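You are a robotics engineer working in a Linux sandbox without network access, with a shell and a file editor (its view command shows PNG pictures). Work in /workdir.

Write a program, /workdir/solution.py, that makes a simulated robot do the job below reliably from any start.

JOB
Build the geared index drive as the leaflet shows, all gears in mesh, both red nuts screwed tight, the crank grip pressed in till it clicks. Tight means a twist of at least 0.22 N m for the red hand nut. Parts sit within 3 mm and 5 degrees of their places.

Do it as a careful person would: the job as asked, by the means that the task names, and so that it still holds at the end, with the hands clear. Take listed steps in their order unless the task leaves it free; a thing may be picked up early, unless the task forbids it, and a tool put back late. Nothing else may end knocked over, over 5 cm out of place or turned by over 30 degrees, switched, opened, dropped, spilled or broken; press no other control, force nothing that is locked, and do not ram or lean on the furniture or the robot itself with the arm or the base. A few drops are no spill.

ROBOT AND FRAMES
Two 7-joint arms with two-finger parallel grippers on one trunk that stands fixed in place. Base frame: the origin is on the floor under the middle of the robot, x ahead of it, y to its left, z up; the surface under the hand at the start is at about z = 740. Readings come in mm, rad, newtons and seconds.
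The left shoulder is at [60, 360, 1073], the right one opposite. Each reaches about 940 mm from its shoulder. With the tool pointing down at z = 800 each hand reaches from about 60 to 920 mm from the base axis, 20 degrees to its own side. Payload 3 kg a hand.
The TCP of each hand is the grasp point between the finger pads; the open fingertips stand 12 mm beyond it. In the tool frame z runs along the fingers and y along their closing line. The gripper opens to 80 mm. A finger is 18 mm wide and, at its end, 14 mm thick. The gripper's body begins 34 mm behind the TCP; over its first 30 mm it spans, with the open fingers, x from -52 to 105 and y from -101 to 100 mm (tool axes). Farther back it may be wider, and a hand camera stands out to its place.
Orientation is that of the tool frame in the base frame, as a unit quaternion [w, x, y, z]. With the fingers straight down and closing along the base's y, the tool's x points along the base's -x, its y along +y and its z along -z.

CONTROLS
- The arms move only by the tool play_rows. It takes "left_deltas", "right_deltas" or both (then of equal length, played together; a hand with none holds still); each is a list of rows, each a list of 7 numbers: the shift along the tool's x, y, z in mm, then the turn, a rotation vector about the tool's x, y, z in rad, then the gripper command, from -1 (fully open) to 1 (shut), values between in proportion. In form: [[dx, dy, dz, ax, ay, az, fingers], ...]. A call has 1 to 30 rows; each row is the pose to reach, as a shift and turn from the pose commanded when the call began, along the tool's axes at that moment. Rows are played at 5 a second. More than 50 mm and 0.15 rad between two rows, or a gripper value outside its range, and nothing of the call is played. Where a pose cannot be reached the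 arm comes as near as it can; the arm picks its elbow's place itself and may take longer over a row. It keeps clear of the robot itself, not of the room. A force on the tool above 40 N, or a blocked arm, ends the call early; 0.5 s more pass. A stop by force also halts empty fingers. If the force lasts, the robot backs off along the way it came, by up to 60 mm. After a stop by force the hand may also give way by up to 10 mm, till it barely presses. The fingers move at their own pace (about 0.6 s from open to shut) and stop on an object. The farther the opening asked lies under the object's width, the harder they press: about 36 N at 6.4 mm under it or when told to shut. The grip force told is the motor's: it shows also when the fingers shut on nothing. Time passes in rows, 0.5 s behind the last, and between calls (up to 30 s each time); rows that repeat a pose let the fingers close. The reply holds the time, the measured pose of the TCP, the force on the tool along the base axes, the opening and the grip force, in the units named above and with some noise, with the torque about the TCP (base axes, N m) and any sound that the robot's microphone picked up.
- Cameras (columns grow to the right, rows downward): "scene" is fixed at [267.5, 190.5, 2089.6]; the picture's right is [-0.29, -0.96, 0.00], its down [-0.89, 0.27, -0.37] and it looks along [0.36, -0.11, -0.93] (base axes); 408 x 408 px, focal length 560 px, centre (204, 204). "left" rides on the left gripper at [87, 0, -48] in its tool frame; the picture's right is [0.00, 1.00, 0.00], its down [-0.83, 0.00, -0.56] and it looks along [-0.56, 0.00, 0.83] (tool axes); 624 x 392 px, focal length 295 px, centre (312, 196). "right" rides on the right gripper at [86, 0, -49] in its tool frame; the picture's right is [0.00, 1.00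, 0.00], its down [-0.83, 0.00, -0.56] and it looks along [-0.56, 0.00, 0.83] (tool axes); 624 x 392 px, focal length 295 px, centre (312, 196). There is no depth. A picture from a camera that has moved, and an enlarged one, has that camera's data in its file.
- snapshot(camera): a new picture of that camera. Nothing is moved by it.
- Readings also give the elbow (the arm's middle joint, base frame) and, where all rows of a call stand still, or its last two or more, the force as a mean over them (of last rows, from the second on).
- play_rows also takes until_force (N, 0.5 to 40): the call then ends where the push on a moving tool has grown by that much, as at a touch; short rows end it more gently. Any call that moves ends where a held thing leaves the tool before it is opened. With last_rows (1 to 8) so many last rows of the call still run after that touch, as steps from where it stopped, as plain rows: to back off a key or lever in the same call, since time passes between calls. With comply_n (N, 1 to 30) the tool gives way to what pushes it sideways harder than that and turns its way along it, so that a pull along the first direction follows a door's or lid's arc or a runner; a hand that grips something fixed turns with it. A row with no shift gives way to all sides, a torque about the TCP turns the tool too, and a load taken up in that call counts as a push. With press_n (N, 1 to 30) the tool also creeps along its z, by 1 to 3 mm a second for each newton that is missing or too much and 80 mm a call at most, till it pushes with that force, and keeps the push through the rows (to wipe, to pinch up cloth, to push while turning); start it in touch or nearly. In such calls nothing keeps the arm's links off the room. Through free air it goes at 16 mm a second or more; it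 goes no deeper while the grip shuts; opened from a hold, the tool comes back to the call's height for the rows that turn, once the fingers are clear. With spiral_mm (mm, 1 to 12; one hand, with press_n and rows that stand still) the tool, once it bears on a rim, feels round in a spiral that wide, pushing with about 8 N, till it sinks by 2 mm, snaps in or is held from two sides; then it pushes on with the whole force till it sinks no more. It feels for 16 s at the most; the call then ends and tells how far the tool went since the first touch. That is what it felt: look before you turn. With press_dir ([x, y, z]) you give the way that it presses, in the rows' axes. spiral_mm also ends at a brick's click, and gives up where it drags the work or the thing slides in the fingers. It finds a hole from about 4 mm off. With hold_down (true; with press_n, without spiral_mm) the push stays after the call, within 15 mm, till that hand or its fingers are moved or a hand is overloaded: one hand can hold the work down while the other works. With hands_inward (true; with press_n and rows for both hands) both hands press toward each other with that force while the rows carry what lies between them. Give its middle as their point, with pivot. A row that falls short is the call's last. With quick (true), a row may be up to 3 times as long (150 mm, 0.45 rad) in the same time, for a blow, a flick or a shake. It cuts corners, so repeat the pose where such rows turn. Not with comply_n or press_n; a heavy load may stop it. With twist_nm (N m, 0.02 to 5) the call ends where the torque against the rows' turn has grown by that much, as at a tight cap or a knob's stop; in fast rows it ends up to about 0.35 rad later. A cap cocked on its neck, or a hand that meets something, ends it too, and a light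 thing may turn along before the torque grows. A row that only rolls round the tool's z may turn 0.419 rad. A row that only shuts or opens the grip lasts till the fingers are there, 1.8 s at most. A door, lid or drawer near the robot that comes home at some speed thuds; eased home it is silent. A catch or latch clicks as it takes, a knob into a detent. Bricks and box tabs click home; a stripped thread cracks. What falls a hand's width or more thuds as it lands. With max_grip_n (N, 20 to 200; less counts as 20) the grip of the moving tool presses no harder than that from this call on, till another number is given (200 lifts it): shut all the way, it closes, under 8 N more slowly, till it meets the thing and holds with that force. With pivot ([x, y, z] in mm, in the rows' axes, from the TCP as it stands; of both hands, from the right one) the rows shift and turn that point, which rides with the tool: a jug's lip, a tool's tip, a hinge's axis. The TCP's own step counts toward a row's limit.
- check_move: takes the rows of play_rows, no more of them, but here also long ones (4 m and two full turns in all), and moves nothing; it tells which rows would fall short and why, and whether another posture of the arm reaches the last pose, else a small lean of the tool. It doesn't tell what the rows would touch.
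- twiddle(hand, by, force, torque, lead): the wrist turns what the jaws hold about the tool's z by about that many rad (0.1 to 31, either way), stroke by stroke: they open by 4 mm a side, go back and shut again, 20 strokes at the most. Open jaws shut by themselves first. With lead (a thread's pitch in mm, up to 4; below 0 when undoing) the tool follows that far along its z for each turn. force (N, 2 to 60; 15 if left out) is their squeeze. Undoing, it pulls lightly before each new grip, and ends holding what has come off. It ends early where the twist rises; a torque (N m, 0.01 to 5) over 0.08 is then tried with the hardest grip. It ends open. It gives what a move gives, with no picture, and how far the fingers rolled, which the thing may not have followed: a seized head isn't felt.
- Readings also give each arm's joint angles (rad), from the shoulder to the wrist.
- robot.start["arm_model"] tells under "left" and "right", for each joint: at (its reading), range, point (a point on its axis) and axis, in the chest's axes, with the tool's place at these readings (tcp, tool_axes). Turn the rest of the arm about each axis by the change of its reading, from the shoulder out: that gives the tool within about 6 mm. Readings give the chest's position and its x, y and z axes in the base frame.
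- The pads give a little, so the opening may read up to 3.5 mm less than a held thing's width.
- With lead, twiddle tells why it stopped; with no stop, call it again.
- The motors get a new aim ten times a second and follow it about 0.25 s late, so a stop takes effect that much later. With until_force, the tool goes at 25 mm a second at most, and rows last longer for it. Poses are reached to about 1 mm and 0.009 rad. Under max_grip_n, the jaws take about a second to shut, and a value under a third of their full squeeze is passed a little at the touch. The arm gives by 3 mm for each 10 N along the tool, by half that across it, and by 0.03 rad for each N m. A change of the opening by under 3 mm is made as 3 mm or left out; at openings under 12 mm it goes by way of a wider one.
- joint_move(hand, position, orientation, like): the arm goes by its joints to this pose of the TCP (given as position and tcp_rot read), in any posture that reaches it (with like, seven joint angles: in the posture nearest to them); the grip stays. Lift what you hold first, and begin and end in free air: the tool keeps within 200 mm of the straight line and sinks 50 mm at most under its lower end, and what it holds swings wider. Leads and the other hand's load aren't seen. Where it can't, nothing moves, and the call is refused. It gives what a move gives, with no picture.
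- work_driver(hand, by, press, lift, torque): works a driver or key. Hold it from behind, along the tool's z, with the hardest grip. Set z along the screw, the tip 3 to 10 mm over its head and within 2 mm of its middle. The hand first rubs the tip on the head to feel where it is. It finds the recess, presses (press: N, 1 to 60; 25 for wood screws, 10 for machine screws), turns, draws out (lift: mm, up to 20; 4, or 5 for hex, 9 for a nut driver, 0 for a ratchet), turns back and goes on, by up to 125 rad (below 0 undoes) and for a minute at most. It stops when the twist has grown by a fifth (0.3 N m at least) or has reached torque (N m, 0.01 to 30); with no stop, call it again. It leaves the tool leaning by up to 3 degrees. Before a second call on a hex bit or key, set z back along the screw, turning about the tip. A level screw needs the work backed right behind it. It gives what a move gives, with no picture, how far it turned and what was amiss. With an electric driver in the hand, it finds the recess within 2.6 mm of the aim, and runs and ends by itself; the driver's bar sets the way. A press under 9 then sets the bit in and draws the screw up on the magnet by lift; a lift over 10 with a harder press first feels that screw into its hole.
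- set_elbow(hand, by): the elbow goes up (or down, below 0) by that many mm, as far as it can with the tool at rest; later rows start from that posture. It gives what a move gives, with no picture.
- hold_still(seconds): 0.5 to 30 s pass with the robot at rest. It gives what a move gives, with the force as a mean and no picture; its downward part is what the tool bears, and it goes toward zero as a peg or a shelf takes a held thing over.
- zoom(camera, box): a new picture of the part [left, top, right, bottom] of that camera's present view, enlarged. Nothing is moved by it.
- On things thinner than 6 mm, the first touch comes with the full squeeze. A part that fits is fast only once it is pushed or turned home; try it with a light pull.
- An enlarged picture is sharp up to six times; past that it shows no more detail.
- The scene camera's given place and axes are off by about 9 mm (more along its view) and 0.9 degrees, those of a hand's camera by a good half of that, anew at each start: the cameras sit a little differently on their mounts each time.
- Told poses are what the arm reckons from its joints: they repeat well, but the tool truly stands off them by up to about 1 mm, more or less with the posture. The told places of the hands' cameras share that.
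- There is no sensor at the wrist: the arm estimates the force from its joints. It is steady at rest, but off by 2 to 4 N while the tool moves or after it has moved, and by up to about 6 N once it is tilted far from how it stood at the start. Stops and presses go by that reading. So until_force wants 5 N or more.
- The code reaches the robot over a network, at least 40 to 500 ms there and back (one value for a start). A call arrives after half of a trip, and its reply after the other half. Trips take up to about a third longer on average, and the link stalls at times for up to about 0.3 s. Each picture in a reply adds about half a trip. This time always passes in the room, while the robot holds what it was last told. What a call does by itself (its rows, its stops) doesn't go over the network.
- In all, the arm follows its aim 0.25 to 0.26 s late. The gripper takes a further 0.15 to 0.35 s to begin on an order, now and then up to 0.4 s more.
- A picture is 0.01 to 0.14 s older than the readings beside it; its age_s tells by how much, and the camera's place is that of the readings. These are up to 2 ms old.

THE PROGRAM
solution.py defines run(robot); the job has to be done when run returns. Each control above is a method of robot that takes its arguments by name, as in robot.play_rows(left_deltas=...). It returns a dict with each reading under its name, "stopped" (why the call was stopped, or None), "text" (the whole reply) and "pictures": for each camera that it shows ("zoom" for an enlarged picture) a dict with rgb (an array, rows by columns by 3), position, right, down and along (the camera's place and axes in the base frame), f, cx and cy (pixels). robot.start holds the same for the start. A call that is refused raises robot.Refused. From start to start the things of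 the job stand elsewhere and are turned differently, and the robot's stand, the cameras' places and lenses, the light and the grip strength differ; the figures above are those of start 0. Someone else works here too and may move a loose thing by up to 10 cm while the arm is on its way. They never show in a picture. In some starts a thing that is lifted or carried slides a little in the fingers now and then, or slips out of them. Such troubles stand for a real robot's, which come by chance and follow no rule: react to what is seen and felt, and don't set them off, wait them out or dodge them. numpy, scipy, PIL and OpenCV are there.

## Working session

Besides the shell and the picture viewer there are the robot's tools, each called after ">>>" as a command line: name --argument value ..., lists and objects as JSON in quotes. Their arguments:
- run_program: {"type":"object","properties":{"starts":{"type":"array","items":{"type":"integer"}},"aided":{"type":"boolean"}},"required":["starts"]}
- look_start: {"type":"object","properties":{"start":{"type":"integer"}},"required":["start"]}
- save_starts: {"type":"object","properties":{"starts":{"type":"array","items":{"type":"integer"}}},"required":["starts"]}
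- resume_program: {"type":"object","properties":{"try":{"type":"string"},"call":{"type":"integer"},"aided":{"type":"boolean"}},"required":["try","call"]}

Start 0 reads:
clock: 0.0
left_position: [603.9, 179.1, 1089.2]
left_tcp_rot: [0.0, 0.0, 1.0, 0.0]
left_contact_force: [0.0, 0.0, 0.0]
left_moment: [0.0, 0.0, 0.0]
left_gripper_width: 80.0
left_finger_force: 0.1
left_joint angles: [0.218, 0.063, 0.105, 1.943, -0.007, 1.136, 0.326]
left_elbow: [157.0, 330.0, 1383.0]
right_position: [630.8, -279.0, 1023.2]
right_tcp_rot: [0.0, 0.0, 1.0, 0.0]
right_contact_force: [0.0, 0.0, 0.0]
right_moment: [0.0, 0.0, 0.0]
right_gripper_width: 80.0
right_finger_force: 0.1
right_joint angles: [0.096, 0.133, 0.045, 2.028, -0.007, 0.981, 0.145]
right_elbow: [183.1, -343.9, 1375.0]
chest position: [-0.2, -0.1, 1072.9]
chest axes: [[1.0, 0.0, 0.0], [0.0, 1.0, 0.0], [0.0, 0.0, 1.0]]
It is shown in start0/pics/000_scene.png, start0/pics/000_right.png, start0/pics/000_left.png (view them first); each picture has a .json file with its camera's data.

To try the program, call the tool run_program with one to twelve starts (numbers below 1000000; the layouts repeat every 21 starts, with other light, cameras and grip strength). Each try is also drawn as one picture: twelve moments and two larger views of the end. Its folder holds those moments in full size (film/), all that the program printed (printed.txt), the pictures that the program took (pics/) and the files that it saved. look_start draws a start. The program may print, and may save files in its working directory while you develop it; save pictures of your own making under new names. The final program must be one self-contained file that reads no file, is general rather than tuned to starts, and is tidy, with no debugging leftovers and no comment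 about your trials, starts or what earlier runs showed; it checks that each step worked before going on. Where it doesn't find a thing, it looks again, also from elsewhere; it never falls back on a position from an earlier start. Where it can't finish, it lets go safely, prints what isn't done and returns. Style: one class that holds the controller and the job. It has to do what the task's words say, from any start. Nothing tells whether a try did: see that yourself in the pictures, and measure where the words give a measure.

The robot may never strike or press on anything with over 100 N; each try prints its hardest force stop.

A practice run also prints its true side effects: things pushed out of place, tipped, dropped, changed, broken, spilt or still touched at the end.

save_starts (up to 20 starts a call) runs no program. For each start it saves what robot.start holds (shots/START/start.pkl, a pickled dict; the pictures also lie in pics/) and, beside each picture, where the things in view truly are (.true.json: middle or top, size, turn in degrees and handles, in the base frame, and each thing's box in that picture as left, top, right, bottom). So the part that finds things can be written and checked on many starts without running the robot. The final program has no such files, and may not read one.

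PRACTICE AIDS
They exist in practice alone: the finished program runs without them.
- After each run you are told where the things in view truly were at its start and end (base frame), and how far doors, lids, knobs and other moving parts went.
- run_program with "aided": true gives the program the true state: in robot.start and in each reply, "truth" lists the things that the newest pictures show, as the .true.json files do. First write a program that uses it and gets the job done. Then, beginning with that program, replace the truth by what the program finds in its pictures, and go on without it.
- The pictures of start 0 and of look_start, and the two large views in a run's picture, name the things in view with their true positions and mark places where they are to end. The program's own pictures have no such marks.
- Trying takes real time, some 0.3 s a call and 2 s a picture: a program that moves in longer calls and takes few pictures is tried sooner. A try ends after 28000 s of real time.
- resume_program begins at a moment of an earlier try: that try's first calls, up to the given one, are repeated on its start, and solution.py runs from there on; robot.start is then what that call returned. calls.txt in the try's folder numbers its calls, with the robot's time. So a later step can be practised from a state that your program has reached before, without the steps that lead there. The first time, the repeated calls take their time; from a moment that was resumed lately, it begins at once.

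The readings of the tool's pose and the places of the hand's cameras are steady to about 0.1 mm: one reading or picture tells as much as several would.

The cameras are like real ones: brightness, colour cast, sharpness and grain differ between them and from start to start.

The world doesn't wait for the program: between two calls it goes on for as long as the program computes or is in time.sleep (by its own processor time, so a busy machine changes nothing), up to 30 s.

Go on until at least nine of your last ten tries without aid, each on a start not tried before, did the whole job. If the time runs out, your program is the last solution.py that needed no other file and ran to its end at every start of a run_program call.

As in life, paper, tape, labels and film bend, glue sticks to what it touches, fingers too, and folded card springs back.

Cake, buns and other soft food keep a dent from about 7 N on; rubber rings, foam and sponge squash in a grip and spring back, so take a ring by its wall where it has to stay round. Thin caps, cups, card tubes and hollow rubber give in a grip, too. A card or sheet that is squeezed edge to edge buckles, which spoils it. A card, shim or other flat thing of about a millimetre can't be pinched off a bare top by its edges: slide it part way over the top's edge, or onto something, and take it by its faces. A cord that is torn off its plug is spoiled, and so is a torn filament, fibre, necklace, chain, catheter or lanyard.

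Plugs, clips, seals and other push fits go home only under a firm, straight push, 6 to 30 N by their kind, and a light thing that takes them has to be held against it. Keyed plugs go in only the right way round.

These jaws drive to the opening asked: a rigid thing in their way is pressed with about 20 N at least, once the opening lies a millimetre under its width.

```bash
cd /workdir; ls -laR . | head -50; cat start0/pics/*.json; nproc; python3 -V; free -g
```

```text
.:
total 16
drwxr-xr-x  4 agent agent 4096 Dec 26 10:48 .
drwxr-xr-x 22 root  root  4096 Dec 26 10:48 ..
drwxr-xr-x  2 agent agent 4096 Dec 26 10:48 pics
drwxr-xr-x  3 agent agent 4096 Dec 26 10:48 start0

./pics:
total 8
drwxr-xr-x 2 agent agent 4096 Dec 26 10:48 .
drwxr-xr-x 4 agent agent 4096 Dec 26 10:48 ..

./start0:
total 12
drwxr-xr-x 3 agent agent 4096 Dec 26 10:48 .
drwxr-xr-x 4 agent agent 4096 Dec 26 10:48 ..
drwxr-xr-x 2 agent agent 4096 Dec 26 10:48 pics

./start0/pics:
total 944
drwxr-xr-x 2 agent agent   4096 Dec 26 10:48 .
drwxr-xr-x 3 agent agent   4096 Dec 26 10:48 ..
-rw-r--r-- 1 agent agent    192 Jan  1  1970 000_left.json
-rw-r--r-- 1 agent agent 378454 Jan  1  1970 000_left.png
-rw-r--r-- 1 agent agent    194 Jan  1  1970 000_right.json
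-rw-r--r-- 1 agent agent 311318 Jan  1  1970 000_right.png
-rw-r--r-- 1 agent agent    193 Jan  1  1970 000_scene.json
-rw-r--r-- 1 agent agent 245853 Jan  1  1970 000_scene.png
{"position": [515.9, 179.0, 1136.9], "right": [-0.0007, 1.0, -0.0006], "down": [0.8276, 0.0009, 0.5613], "along": [0.5613, -0.0, -0.8276], "f": 295.0, "cx": 312.0, "cy": 196.0, "age_s": 0.127}{"position": [544.1, -278.9, 1071.8], "right": [-0.0005, 1.0, -0.0006], "down": [0.8277, 0.0007, 0.5613], "along": [0.5613, -0.0001, -0.8277], "f": 295.0, "cx": 312.0, "cy": 196.0, "age_s": 0.1}{"position": [267.5, 190.5, 2089.6], "right": [-0.286, -0.9582, 0.0], "down": [-0.89, 0.2656, -0.3707], "along": [0.3552, -0.106, -0.9287], "f": 560.5, "cx": 204.0, "cy": 204.0, "age_s": 0.119}2
Python 3.13.15
               total        used        free      shared  buff/cache   available
Mem:               3           0           3           0           0           3
Swap:              0           0           0
```

View /workdir/start0/pics/000_scene.png

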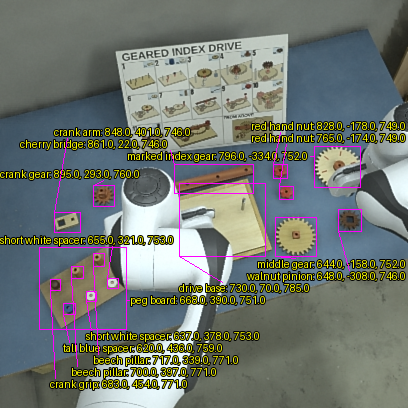

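View /workdir/start0/pics/000_right.png

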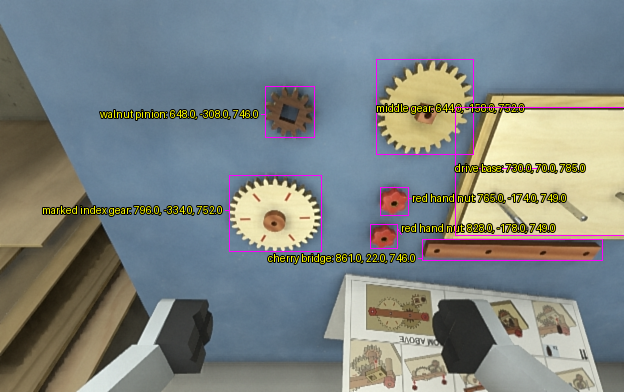

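View /workdir/start0/pics/000_left.png

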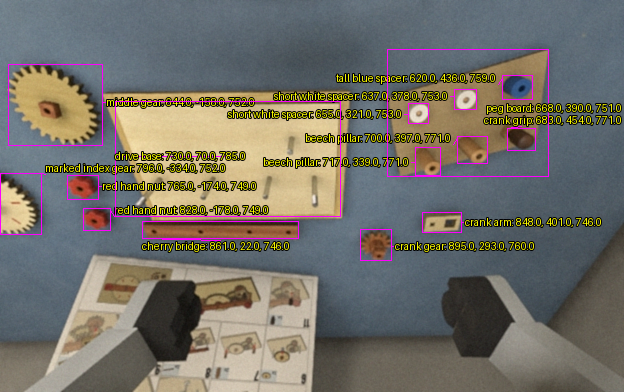

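```bash
cd /workdir; cat > solution.py <<'EOF'
import numpy as np
from PIL import Image
def run(robot):
    print(robot.start.keys())
    print(robot.start.get("text"))
    print(robot.start["arm_model"])
    for i,b in enumerate([[110,30,295,160],[115,35,205,105],[200,30,295,100],[115,85,205,160],[200,80,295,160]]):
        r=robot.zoom(camera="scene",box=b)
        print(r["text"])
        p=r["pictures"]["zoom"]
        print({k:v for k,v in p.items() if k!="rgb"}, p["rgb"].shape)
    print(robot.start.get("truth"))
EOF
```

```text
(no output)
```

>>> run_program --starts '[0]' --aided true

```text
start 0: the program ran to its end; ended at 2 s after 5 calls; force stops 0; side effects: none; picture: runs/001_start0/film.png
truly, at the start (base frame, mm): short white spacer middle [655.0, 321.0, 753.0], turned -73.0 degrees; short white spacer middle [637.0, 378.0, 753.0], turned -73.0 degrees; tall blue spacer middle [620.0, 436.0, 759.0], turned -73.0 degrees; middle gear middle [644.0, -158.0, 752.0], turned -103.0 degrees; crank gear middle [895.0, 293.0, 760.0], turned -98.0 degrees; walnut pinion middle [648.0, -308.0, 746.0], turned -109.0 degrees; marked index gear middle [796.0, -334.0, 752.0], turned -88.0 degrees; beech pillar middle [717.0, 339.0, 771.0], turned -73.0 degrees; beech pillar middle [700.0, 397.0, 771.0], turned -73.0 degrees; cherry bridge middle [861.0, 22.0, 746.0], turned -91.0 degrees; crank arm middle [848.0, 401.0, 746.0], turned -87.0 degrees; red hand nut middle [765.0, -174.0, 749.0], turned -60.0 degrees; red hand nut middle [828.0, -178.0, 749.0], turned -69.0 degrees; crank grip middle [683.0, 454.0, 771.0], turned -73.0 degrees; drive base middle [730.0, 70.0, 785.0], turned -90.0 degrees; peg board middle [668.0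, 390.0, 751.0], turned -73.0 degrees
truly, at the end (base frame, mm): short white spacer middle [655.0, 321.0, 753.0], turned -73.0 degrees; short white spacer middle [637.0, 378.0, 753.0], turned -73.0 degrees; tall blue spacer middle [620.0, 436.0, 759.0], turned -73.0 degrees; middle gear middle [644.0, -158.0, 752.0], turned -103.0 degrees; crank gear middle [895.0, 293.0, 760.0], turned -98.0 degrees; walnut pinion middle [648.0, -308.0, 746.0], turned -109.0 degrees; marked index gear middle [796.0, -334.0, 752.0], turned -88.0 degrees; beech pillar middle [717.0, 339.0, 771.0], turned -73.0 degrees; beech pillar middle [700.0, 397.0, 771.0], turned -73.0 degrees; cherry bridge middle [861.0, 22.0, 746.0], turned -91.0 degrees; crank arm middle [848.0, 401.0, 746.0], turned -87.0 degrees; red hand nut middle [765.0, -174.0, 749.0], turned -60.0 degrees; red hand nut middle [828.0, -178.0, 749.0], turned -69.0 degrees; crank grip middle [683.0, 454.0, 771.0], turned -73.0 degrees; drive base middle [730.0, 70.0, 785.0], turned -90.0 degrees; peg board middle [668.0, 390.0, 751.0], turned -73.0 degrees
), 'right': array([-0.286 , -0.9582,  0.    ]), 'down': array([-0.89  ,  0.2656, -0.3707]), 'along': array([ 0.3552, -0.106 , -0.9287]), 'f': 2407.1, 'cx': 17.2, 'cy': 564.8, 'age_s': 0.109} (408, 408, 3)
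[{'name': 'short white spacer', 'centre': [655.0, 321.0, 753.0], 'size': [24.0, 24.0, 8.0], 'yaw': -73.0, 'tilt': 0, 'foot_top_z': [749.0, 757.0]}, {'name': 'short white spacer', 'centre': [637.0, 378.0, 753.0], 'size': [24.0, 24.0, 8.0], 'yaw': -73.0, 'tilt': 0, 'foot_top_z': [749.0, 757.0]}, {'name': 'tall blue spacer', 'centre': [620.0, 436.0, 759.0], 'size': [24.0, 24.0, 21.0], 'yaw': -73.0, 'tilt': 0, 'foot_top_z': [749.0, 770.0]}, {'name': 'middle gear', 'centre': [644.0, -158.0, 752.0], 'size': [103.0, 103.0, 24.0], 'yaw': -103.0, 'tilt': 0, 'foot_top_z': [740.0, 764.0]}, {'name': 'crank gear', 'centre': [895.0, 293.0, 760.0], 'size': [55.0, 55.0, 40.0], 'yaw': -98.0, 'tilt': 0, 'foot_top_z': [740.0, 780.0]}, {'name': 'walnut pinion', 'centre': [648.0, -308.0, 746.0], 'size': [55.0, 55.0, 12.0], 'yaw': -109.0, 'tilt': 0, 'foot_top_z': [740.0, 752.0]}, {'name': 'marked index gear', 'centre': [796.0, -334.0, 752.0], 'size': [127.0, 127.0, 24.0], 'yaw': -88.0, 'tilt': 0, 'foot_top_z': [740.0, 763.0]}, {'name': 'beech pillar', 'centre': [717.0, 339.0, 771.0], 'size': [20.0, 20.0, 45.0], 'yaw': -73.0, 'tilt': 0, 'foot_top_z': [749.0, 794.0]}, {'name': 'beech pillar', 'centre': [700.0, 397.0, 771.0], 'size': [20.0, 20.0, 45.0], 'yaw': -73.0, 'tilt': 0, 'foot_top_z': [749.0, 794.0]}, {'name': 'cherry bridge', 'centre': [861.0, 22.0, 746.0], 'size': [262.0, 28.0, 12.0], 'yaw': -91.0, 'tilt': 0, 'foot_top_z': [740.0, 752.0]}, {'name': 'crank arm', 'centre': [848.0, 401.0, 746.0], 'size': [58.0, 32.0, 12.0], 'yaw': -87.0, 'tilt': 0, 'foot_top_z': [740.0, 752.0]}, {'name': 'red hand nut', 'centre': [765.0, -174.0, 749.0], 'size': [36.0, 31.0, 19.0], 'yaw': -60.0, 'tilt': 0, 'foot_top_z': [740.0, 759.0]}, {'name': 'red hand nut', 'centre': [828.0, -178.0, 749.0], 'size': [36.0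, 31.0, 19.0], 'yaw': -69.0, 'tilt': 0, 'foot_top_z': [740.0, 759.0]}, {'name': 'crank grip', 'centre': [683.0, 454.0, 771.0], 'size': [21.0, 21.0, 42.0], 'yaw': -73.0, 'tilt': 0, 'foot_top_z': [750.0, 792.0]}, {'name': 'drive base', 'centre': [730.0, 70.0, 785.0], 'size': [290.0, 180.0, 90.0], 'yaw': -90.0, 'tilt': 0, 'foot_top_z': [740.0, 830.0]}, {'name': 'peg board', 'centre': [668.0, 390.0, 751.0], 'size': [195.0, 125.0, 23.0], 'yaw': -73.0, 'tilt': 0, 'foot_top_z': [740.0, 763.0]}]
```

>>> save_starts --starts '[0,1,2,3,4,5,6,7,8,9,10,11]'

```text
shots/0: start.pkl, pics/000_scene.true.json, pics/000_right.true.json, pics/000_left.true.json
shots/1: start.pkl, pics/000_scene.true.json, pics/000_right.true.json, pics/000_left.true.json
shots/2: start.pkl, pics/000_scene.true.json, pics/000_right.true.json, pics/000_left.true.json
shots/3: start.pkl, pics/000_scene.true.json, pics/000_right.true.json, pics/000_left.true.json
shots/4: start.pkl, pics/000_scene.true.json, pics/000_right.true.json, pics/000_left.true.json
shots/5: start.pkl, pics/000_scene.true.json, pics/000_right.true.json, pics/000_left.true.json
shots/6: start.pkl, pics/000_scene.true.json, pics/000_right.true.json, pics/000_left.true.json
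shots/7: start.pkl, pics/000_scene.true.json, pics/000_right.true.json, pics/000_left.true.json
shots/8: start.pkl, pics/000_scene.true.json, pics/000_right.true.json, pics/000_left.true.json
shots/9: start.pkl, pics/000_scene.true.json, pics/000_right.true.json, pics/000_left.true.json
shots/10: start.pkl, pics/000_scene.true.json, pics/000_right.true.json, pics/000_left.true.json
shots/11: start.pkl, pics/000_scene.true.json, pics/000_right.true.json, pics/000_left.true.json
```

```bash
cd /workdir; ls -R runs/001_start0; cat runs/001_start0/printed.txt | cut -c1-3000; cat runs/001_start0/calls.txt; cat shots/0/pics/000_scene.true.json
```

```text
runs/001_start0:
calls.txt
film
film.png
pics
printed.txt
solution.py

runs/001_start0/film:
00_0s.png
01_0s.png
02_0s.png
03_0s.png
04_0s.png
05_0s.png
06_2s.png
07_2s.png
08_2s.png
09_2s.png
10_2s.png
11_2s.png

runs/001_start0/pics:
000_left.json
000_left.png
000_right.json
000_right.png
000_scene.json
000_scene.png
001_zoom.json
001_zoom.png
002_zoom.json
002_zoom.png
003_zoom.json
003_zoom.png
004_zoom.json
004_zoom.png
005_zoom.json
005_zoom.png
dict_keys(['stopped', 'text', 'clock', 'left_position', 'left_tcp_rot', 'left_contact_force', 'left_moment', 'left_gripper_width', 'left_finger_force', 'left_joint angles', 'left_elbow', 'right_position', 'right_tcp_rot', 'right_contact_force', 'right_moment', 'right_gripper_width', 'right_finger_force', 'right_joint angles', 'right_elbow', 'chest position', 'chest axes', 'truth', 'pictures', 'arm_model'])
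clock: 0.0
left_position: [603.9, 179.1, 1089.2]
left_tcp_rot: [0.0, 0.0, 1.0, 0.0]
left_contact_force: [0.0, 0.0, 0.0]
left_moment: [0.0, 0.0, 0.0]
left_gripper_width: 80.0
left_finger_force: 0.1
left_joint angles: [0.218, 0.063, 0.105, 1.943, -0.007, 1.136, 0.326]
left_elbow: [157.0, 330.0, 1383.0]
right_position: [630.8, -279.0, 1023.2]
right_tcp_rot: [0.0, 0.0, 1.0, 0.0]
right_contact_force: [0.0, 0.0, 0.0]
right_moment: [0.0, 0.0, 0.0]
right_gripper_width: 80.0
right_finger_force: 0.1
right_joint angles: [0.096, 0.133, 0.045, 2.028, -0.007, 0.981, 0.145]
right_elbow: [183.1, -343.9, 1375.0]
chest position: [-0.2, -0.1, 1072.9]
chest axes: [[1.0, 0.0, 0.0], [0.0, 1.0, 0.0], [0.0, 0.0, 1.0]]
{'left': {'at': [0.21799, 0.06266, 0.10542, 1.94342, -0.00698, 1.13621, 0.32638], 'range': [[-2.86234, 2.86234], [-1.72788, 1.72788], [-2.86234, 2.86234], [0.10472, 3.03687], [-2.86234, 2.86234], [-0.57596, 3.12414], [-3.64774, 2.07694]], 'point': [[60.0, 360.0, 0.0], [60.0, 360.0, 0.0], [79.3, 355.7, 315.4], [157.4, 329.5, 310.2], [520.4, 207.3, 223.3], [520.4, 207.3, 223.3], [603.7, 179.1, 116.3]], 'axis': [[0.0, 0.0, -1.0], [0.2162, 0.9763, 0.0], [-0.0611, 0.0135, -0.998], [0.3176, 0.9482, -0.0066], [-0.8591, 0.2907, 0.4213], [0.3204, 0.9473, -0.0003], [0.0003, 0.0002, 1.0]], 'slides': [False, False, False, False, False, False, False], 'tcp': [603.7, 179.1, 16.3], 'tool_axes': [[-1.0, -0.0002, 0.0003], [-0.0002, 1.0, -0.0002], [-0.0003, -0.0002, -1.0]]}, 'right': {'at': [0.09634, 0.13299, 0.0459, 2.02807, -0.00733, 0.9814, 0.14573], 'range': [[-2.86234, 2.86234], [-1.72788, 1.72788], [-2.86234, 2.86234], [0.10472, 3.03687], [-2.86234, 2.86234], [-0.57596, 3.12414], [-3.64774, 2.07694]], 'point': [[60.0, -360.0, 0.0], [60.0, -360.0, 0.0], [101.7, -356.0, 313.2], [182.6, -344.3,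 302.3], [543.8, -291.9, 157.2], [543.8, -291.9, 157.2], [630.8, -279.1, 50.1]], 'axis': [[0.0, 0.0, 1.0], [-0.0961, 0.9954, 0.0], [0.132, 0.0127, 0.9912], [-0.1414, 0.9899, 0.0061], [0.8221, 0.1208, -0.5564], [-0.1454, 0.9894, 0.0], [-0.0006, -0.0001, -1.0]], 'slides': [False, False, False, False, False, False, False], 'tcp': [630.8, -279.1, -49.9], 'tool_axes': [[-1.0, -0.0002, 0.0006], [-0.0002, 1.0, -0.0001], [-0.0006, -0.0001, -1.0]]}}
2.21 times; it has an f, cx and cy of its own
{'position': array([ 267.5,  190.5, 2089.6]), 'right': array([-0.286 , -0.9582,  0.    ]), 'down': array([-0.89  ,  0.2656, -0.3707]), 'along': array([ 0.3552, -0.106 , -0.9287]), 'f': 1236.1, 'cx': 207.3, 'cy': 444.4, 'age_s': 0.126} (408, 408, 3)
4.53 times; it has an f, cx and cy of its own
{'position': array([ 267.5,  190.5, 2089.6]), 'right': array([-0.286 , -0.9582,  0.    ]), 'down': array([-0.89  ,  0.2656, -0.3707]), 'along': array([ 0.3552, -0.106 , -0.9287]), 'f': 2540.9, 'cx': 403.5, 'cy': 811.5, 'age_s': 0.101} (408, 408, 3)
4.29 times; it has an f, cx and cy of its own
{'position': array([ 267.5,  190.5, 2089.6]), 'right': array([-0.286 , -0.9582,  0.    ]), 'down': array([-0.89  ,  0.2656, -0.3707]), 'along': array([ 0.3552, -0.106 , -0.9287]), 'f': 2407.1, 'cx': 17.2, 'cy': 801.0, 'age_s': 0.1} (408, 408, 3)
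4.53 times; it has an f, cx and cy of its own
{'position': array([ 267.5,  190.5, 2089.6]), 'right': array([-0.286 , -0.9582,  0.    ]), 'down': array([-0.89  ,  0.2656, -0.3707]), 'along': array([ 0.3552, -0.106 , -0.9287]), 'f': 2540.9, 'cx': 403.5, 'cy': 573.5, 'age_s': 0.125} (408, 408, 3)
4.29 times; it has an f, cx and cy of its own
{'position': array([ 267.5,  190.5, 2089.6]), 'right': array([-0.286 , -0.9582,  0.    ]), 'down': array([-0.89  ,  0.2656, -0.3707]), 'along': array([ 0.3552, -0.106 , -0.9287]), 'f': 2407.1, 'cx': 17.2, 'cy': 564.8, 'age_s': 0.109} (408, 408, 3)
[{'name': 'short white spacer', 'centre': [655.0, 321.0, 753.0], 'size': [24.0, 24.0, 8.0], 'yaw': -73.0, 'tilt': 0, 'foot_top_z': [749.0, 757.0]}, {'name': 'short white spacer', 'centre': [637.0, 378.0, 753.0], 'size': [24.0, 24.0, 8.0], 'yaw': -73.0, 'tilt': 0, 'foot_top_z': [749.0, 757.0]}, {'name': 'tall blue spacer', 'centre': [620.0, 436.0, 759.0], 'size': [24.0, 24.0, 21.0], 'yaw': -73.0, 'tilt': 0, 'foot_top_z': [749.0, 770.0]}, {'name': 'middle gear', 'centre': [644.0, -158.0, 752.0], 'size': [103.0, 103.0, 24.0], 'yaw': -103.0, 'tilt': 0, 'foot_top_z': [740.0, 764.0]}, {'name': 'crank gear', 'centre': [895.0, 293.0, 760.0], 'size': [55.0, 55.0, 40.0], 'yaw': -98.0, 'tilt': 0, 'foot_top_z': [740.0, 780.0]}, {'name': 'walnut pinion', 'centre': [648.0, -308.0, 746.0], 'size': [55.0, 55.0, 12.0], 'yaw': -109.0, 'tilt': 0, 'foot_top_z': [740.0, 752.0]}, {'name': 'marked index gear', 'centre': [796.0, -334.0, 752.0], 'size': [127.0, 127.0, 24.0], 'yaw': -88.0, 'tilt': 0, 'foot_top_z': [740.0, 763.0]}, {'name': 'beech pillar', 'centre': [717.0, 339.0, 771.0], 'size': [20.0, 20.0, 45.0], 'yaw': -73.0, 'tilt': 0, 'foot_top_z': [749.0, 794.0]}, {'name': 'beech pillar', 'centre': [700.0, 397.0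, 771.0], 'size': [20.0, 20.0, 45.0], 'yaw': -73.0, 'tilt': 0, 'foot_top_z': [749.0, 794.0]}, {'name': 'cherry bridge', 'centre': [861.0, 22.0, 746.0], 'size': [262.0, 28.0, 12.0], 'yaw': -91.0, 'tilt': 0, 'foot_top_z': [740.0, 752.0]}, {'name': 'crank arm', 'centre': [848.0, 401.0, 746.0], 'size': [58.0, 32.0, 12.0], 'yaw': -87.0, 'tilt': 0, 'foot_top_z': [740.0, 752.0]}, {'name': 'red hand nut', 'centre': [765.0, -174.0, 749.0], 'size': [36.0, 31.0, 19.0], 'yaw': -60.0, 'tilt': 0, 'foot_top_z': [740.0, 759.0]}, {'name': 'red hand nut', 'centre': [828.0, -178.0, 749.0], 'size': [36.0, 31.0, 19.0], 'yaw': -69.0, 'tilt': 0, 'foot_top_z': [740.0, 759.0]}, {'name': 'crank grip', 'centre': [683.0, 454.0, 771.0], 'size': [21.0, 21.0, 42.0], 'yaw': -73.0, 'tilt': 0, 'foot_top_z': [750.0, 792.0]}, {'name': 'drive base', 'centre': [730.0, 70.0, 785.0], 'size': [290.0, 180.0, 90.0], 'yaw': -90.0, 'tilt': 0, 'foot_top_z': [740.0, 830.0]}, {'name': 'peg board', 'centre': [668.0, 390.0, 751.0], 'size': [195.0, 125.0, 23.0], 'yaw': -73.0, 'tilt': 0, 'foot_top_z': [740.0, 763.0]}]
1 0.1 s zoom
2 0.5 s zoom
3 0.8 s zoom
4 1.2 s zoom
5 1.6 s zoom
{"time_s": 0.0, "things": [{"name": "short white spacer", "centre": [655.0, 321.0, 753.0], "size": [24.0, 24.0, 8.0], "yaw": -73.0, "tilt": 0, "foot_top_z": [749.0, 757.0], "box": [107, 278, 118, 288]}, {"name": "short white spacer", "centre": [637.0, 378.0, 753.0], "size": [24.0, 24.0, 8.0], "yaw": -73.0, "tilt": 0, "foot_top_z": [749.0, 757.0], "box": [86, 291, 96, 301]}, {"name": "tall blue spacer", "centre": [620.0, 436.0, 759.0], "size": [24.0, 24.0, 21.0], "yaw": -73.0, "tilt": 0, "foot_top_z": [749.0, 770.0], "box": [63, 303, 75, 314]}, {"name": "middle gear", "centre": [644.0, -158.0, 752.0], "size": [103.0, 103.0, 24.0], "yaw": -103.0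, "tilt": 0, "foot_top_z": [740.0, 764.0], "box": [275, 217, 316, 256]}, {"name": "crank gear", "centre": [895.0, 293.0, 760.0], "size": [55.0, 55.0, 40.0], "yaw": -98.0, "tilt": 0, "foot_top_z": [740.0, 780.0], "box": [93, 185, 114, 206]}, {"name": "walnut pinion", "centre": [648.0, -308.0, 746.0], "size": [55.0, 55.0, 12.0], "yaw": -109.0, "tilt": 0, "foot_top_z": [740.0, 752.0], "box": [338, 209, 361, 231]}, {"name": "marked index gear", "centre": [796.0, -334.0, 752.0], "size": [127.0, 127.0, 24.0], "yaw": -88.0, "tilt": 0, "foot_top_z": [740.0, 763.0], "box": [314, 146, 360, 187]}, {"name": "beech pillar", "centre": [717.0, 339.0, 771.0], "size": [20.0, 20.0, 45.0], "yaw": -73.0, "tilt": 0, "foot_top_z": [749.0, 794.0], "box": [93, 253, 104, 266]}, {"name": "beech pillar", "centre": [700.0, 397.0, 771.0], "size": [20.0, 20.0, 45.0], "yaw": -73.0, "tilt": 0, "foot_top_z": [749.0, 794.0], "box": [71, 266, 83, 278]}, {"name": "cherry bridge", "centre": [861.0, 22.0, 746.0], "size": [262.0, 28.0, 12.0], "yaw": -91.0, "tilt": 0, "foot_top_z": [740.0, 752.0], "box": [174, 164, 253, 193]}, {"name": "crank arm", "centre": [848.0, 401.0, 746.0], "size": [58.0, 32.0, 12.0], "yaw": -87.0, "tilt": 0, "foot_top_z": [740.0, 752.0], "box": [54, 212, 80, 232]}, {"name": "red hand nut", "centre": [765.0, -174.0, 749.0], "size": [36.0, 31.0, 19.0], "yaw": -60.0, "tilt": 0, "foot_top_z": [740.0, 759.0], "box": [279, 186, 293, 199]}, {"name": "red hand nut", "centre": [828.0, -178.0, 749.0], "size": [36.0, 31.0, 19.0], "yaw": -69.0, "tilt": 0, "foot_top_z": [740.0, 759.0], "box": [273, 164, 287, 178]}, {"name": "crank grip", "centre": [683.0, 454.0, 771.0], "size": [21.0, 21.0, 42.0], "yaw": -73.0, "tilt": 0, "foot_top_z": [750.0, 792.0], "box": [50, 279, 60, 290]}, {"name": "drive base",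 "centre": [730.0, 70.0, 785.0], "size": [290.0, 180.0, 90.0], "yaw": -90.0, "tilt": 0, "foot_top_z": [740.0, 830.0], "box": [179, 183, 265, 256]}, {"name": "peg board", "centre": [668.0, 390.0, 751.0], "size": [195.0, 125.0, 23.0], "yaw": -73.0, "tilt": 0, "foot_top_z": [740.0, 763.0], "box": [39, 247, 126, 329]}]}
```

View /workdir/runs/001_start0/pics/001_zoom.png

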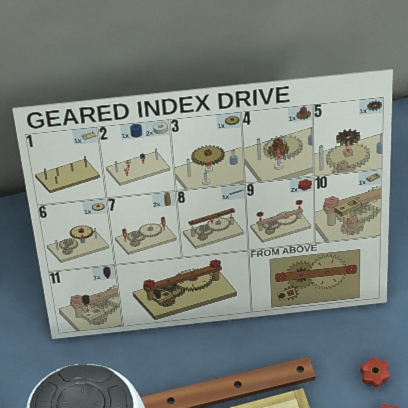

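View /workdir/runs/001_start0/film.png

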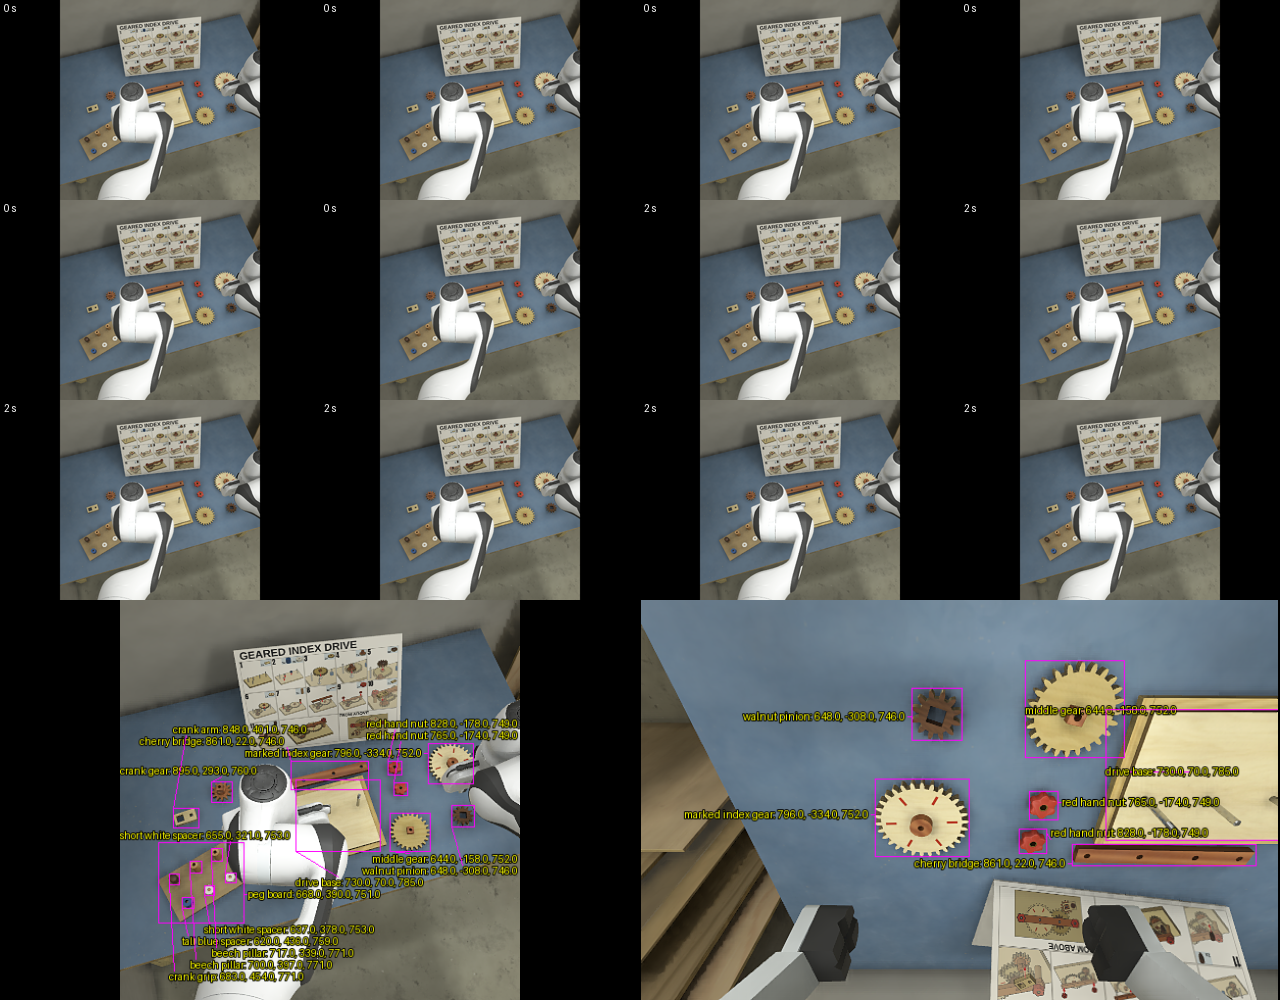

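```bash
cd /workdir; python3 -c "
from PIL import Image
ims=[Image.open(f'runs/001_start0/pics/00{i}_zoom.png').resize((816,816),Image.LANCZOS) for i in (2,3,4,5)]
o=Image.new('RGB',(1632,1632))
for i,m in enumerate(ims): o.paste(m,((i%2)*816,(i//2)*816))
o.save('pics/leaf.png')
ims=[Image.open(f'shots/{i}/pics/000_scene.png') for i in range(12)]
o=Image.new('RGB',(408*4,408*3))
for i,m in enumerate(ims): o.paste(m,((i%4)*408,(i//4)*408))
o.save('pics/scenes.png')
"
```

```text
(no output)
```

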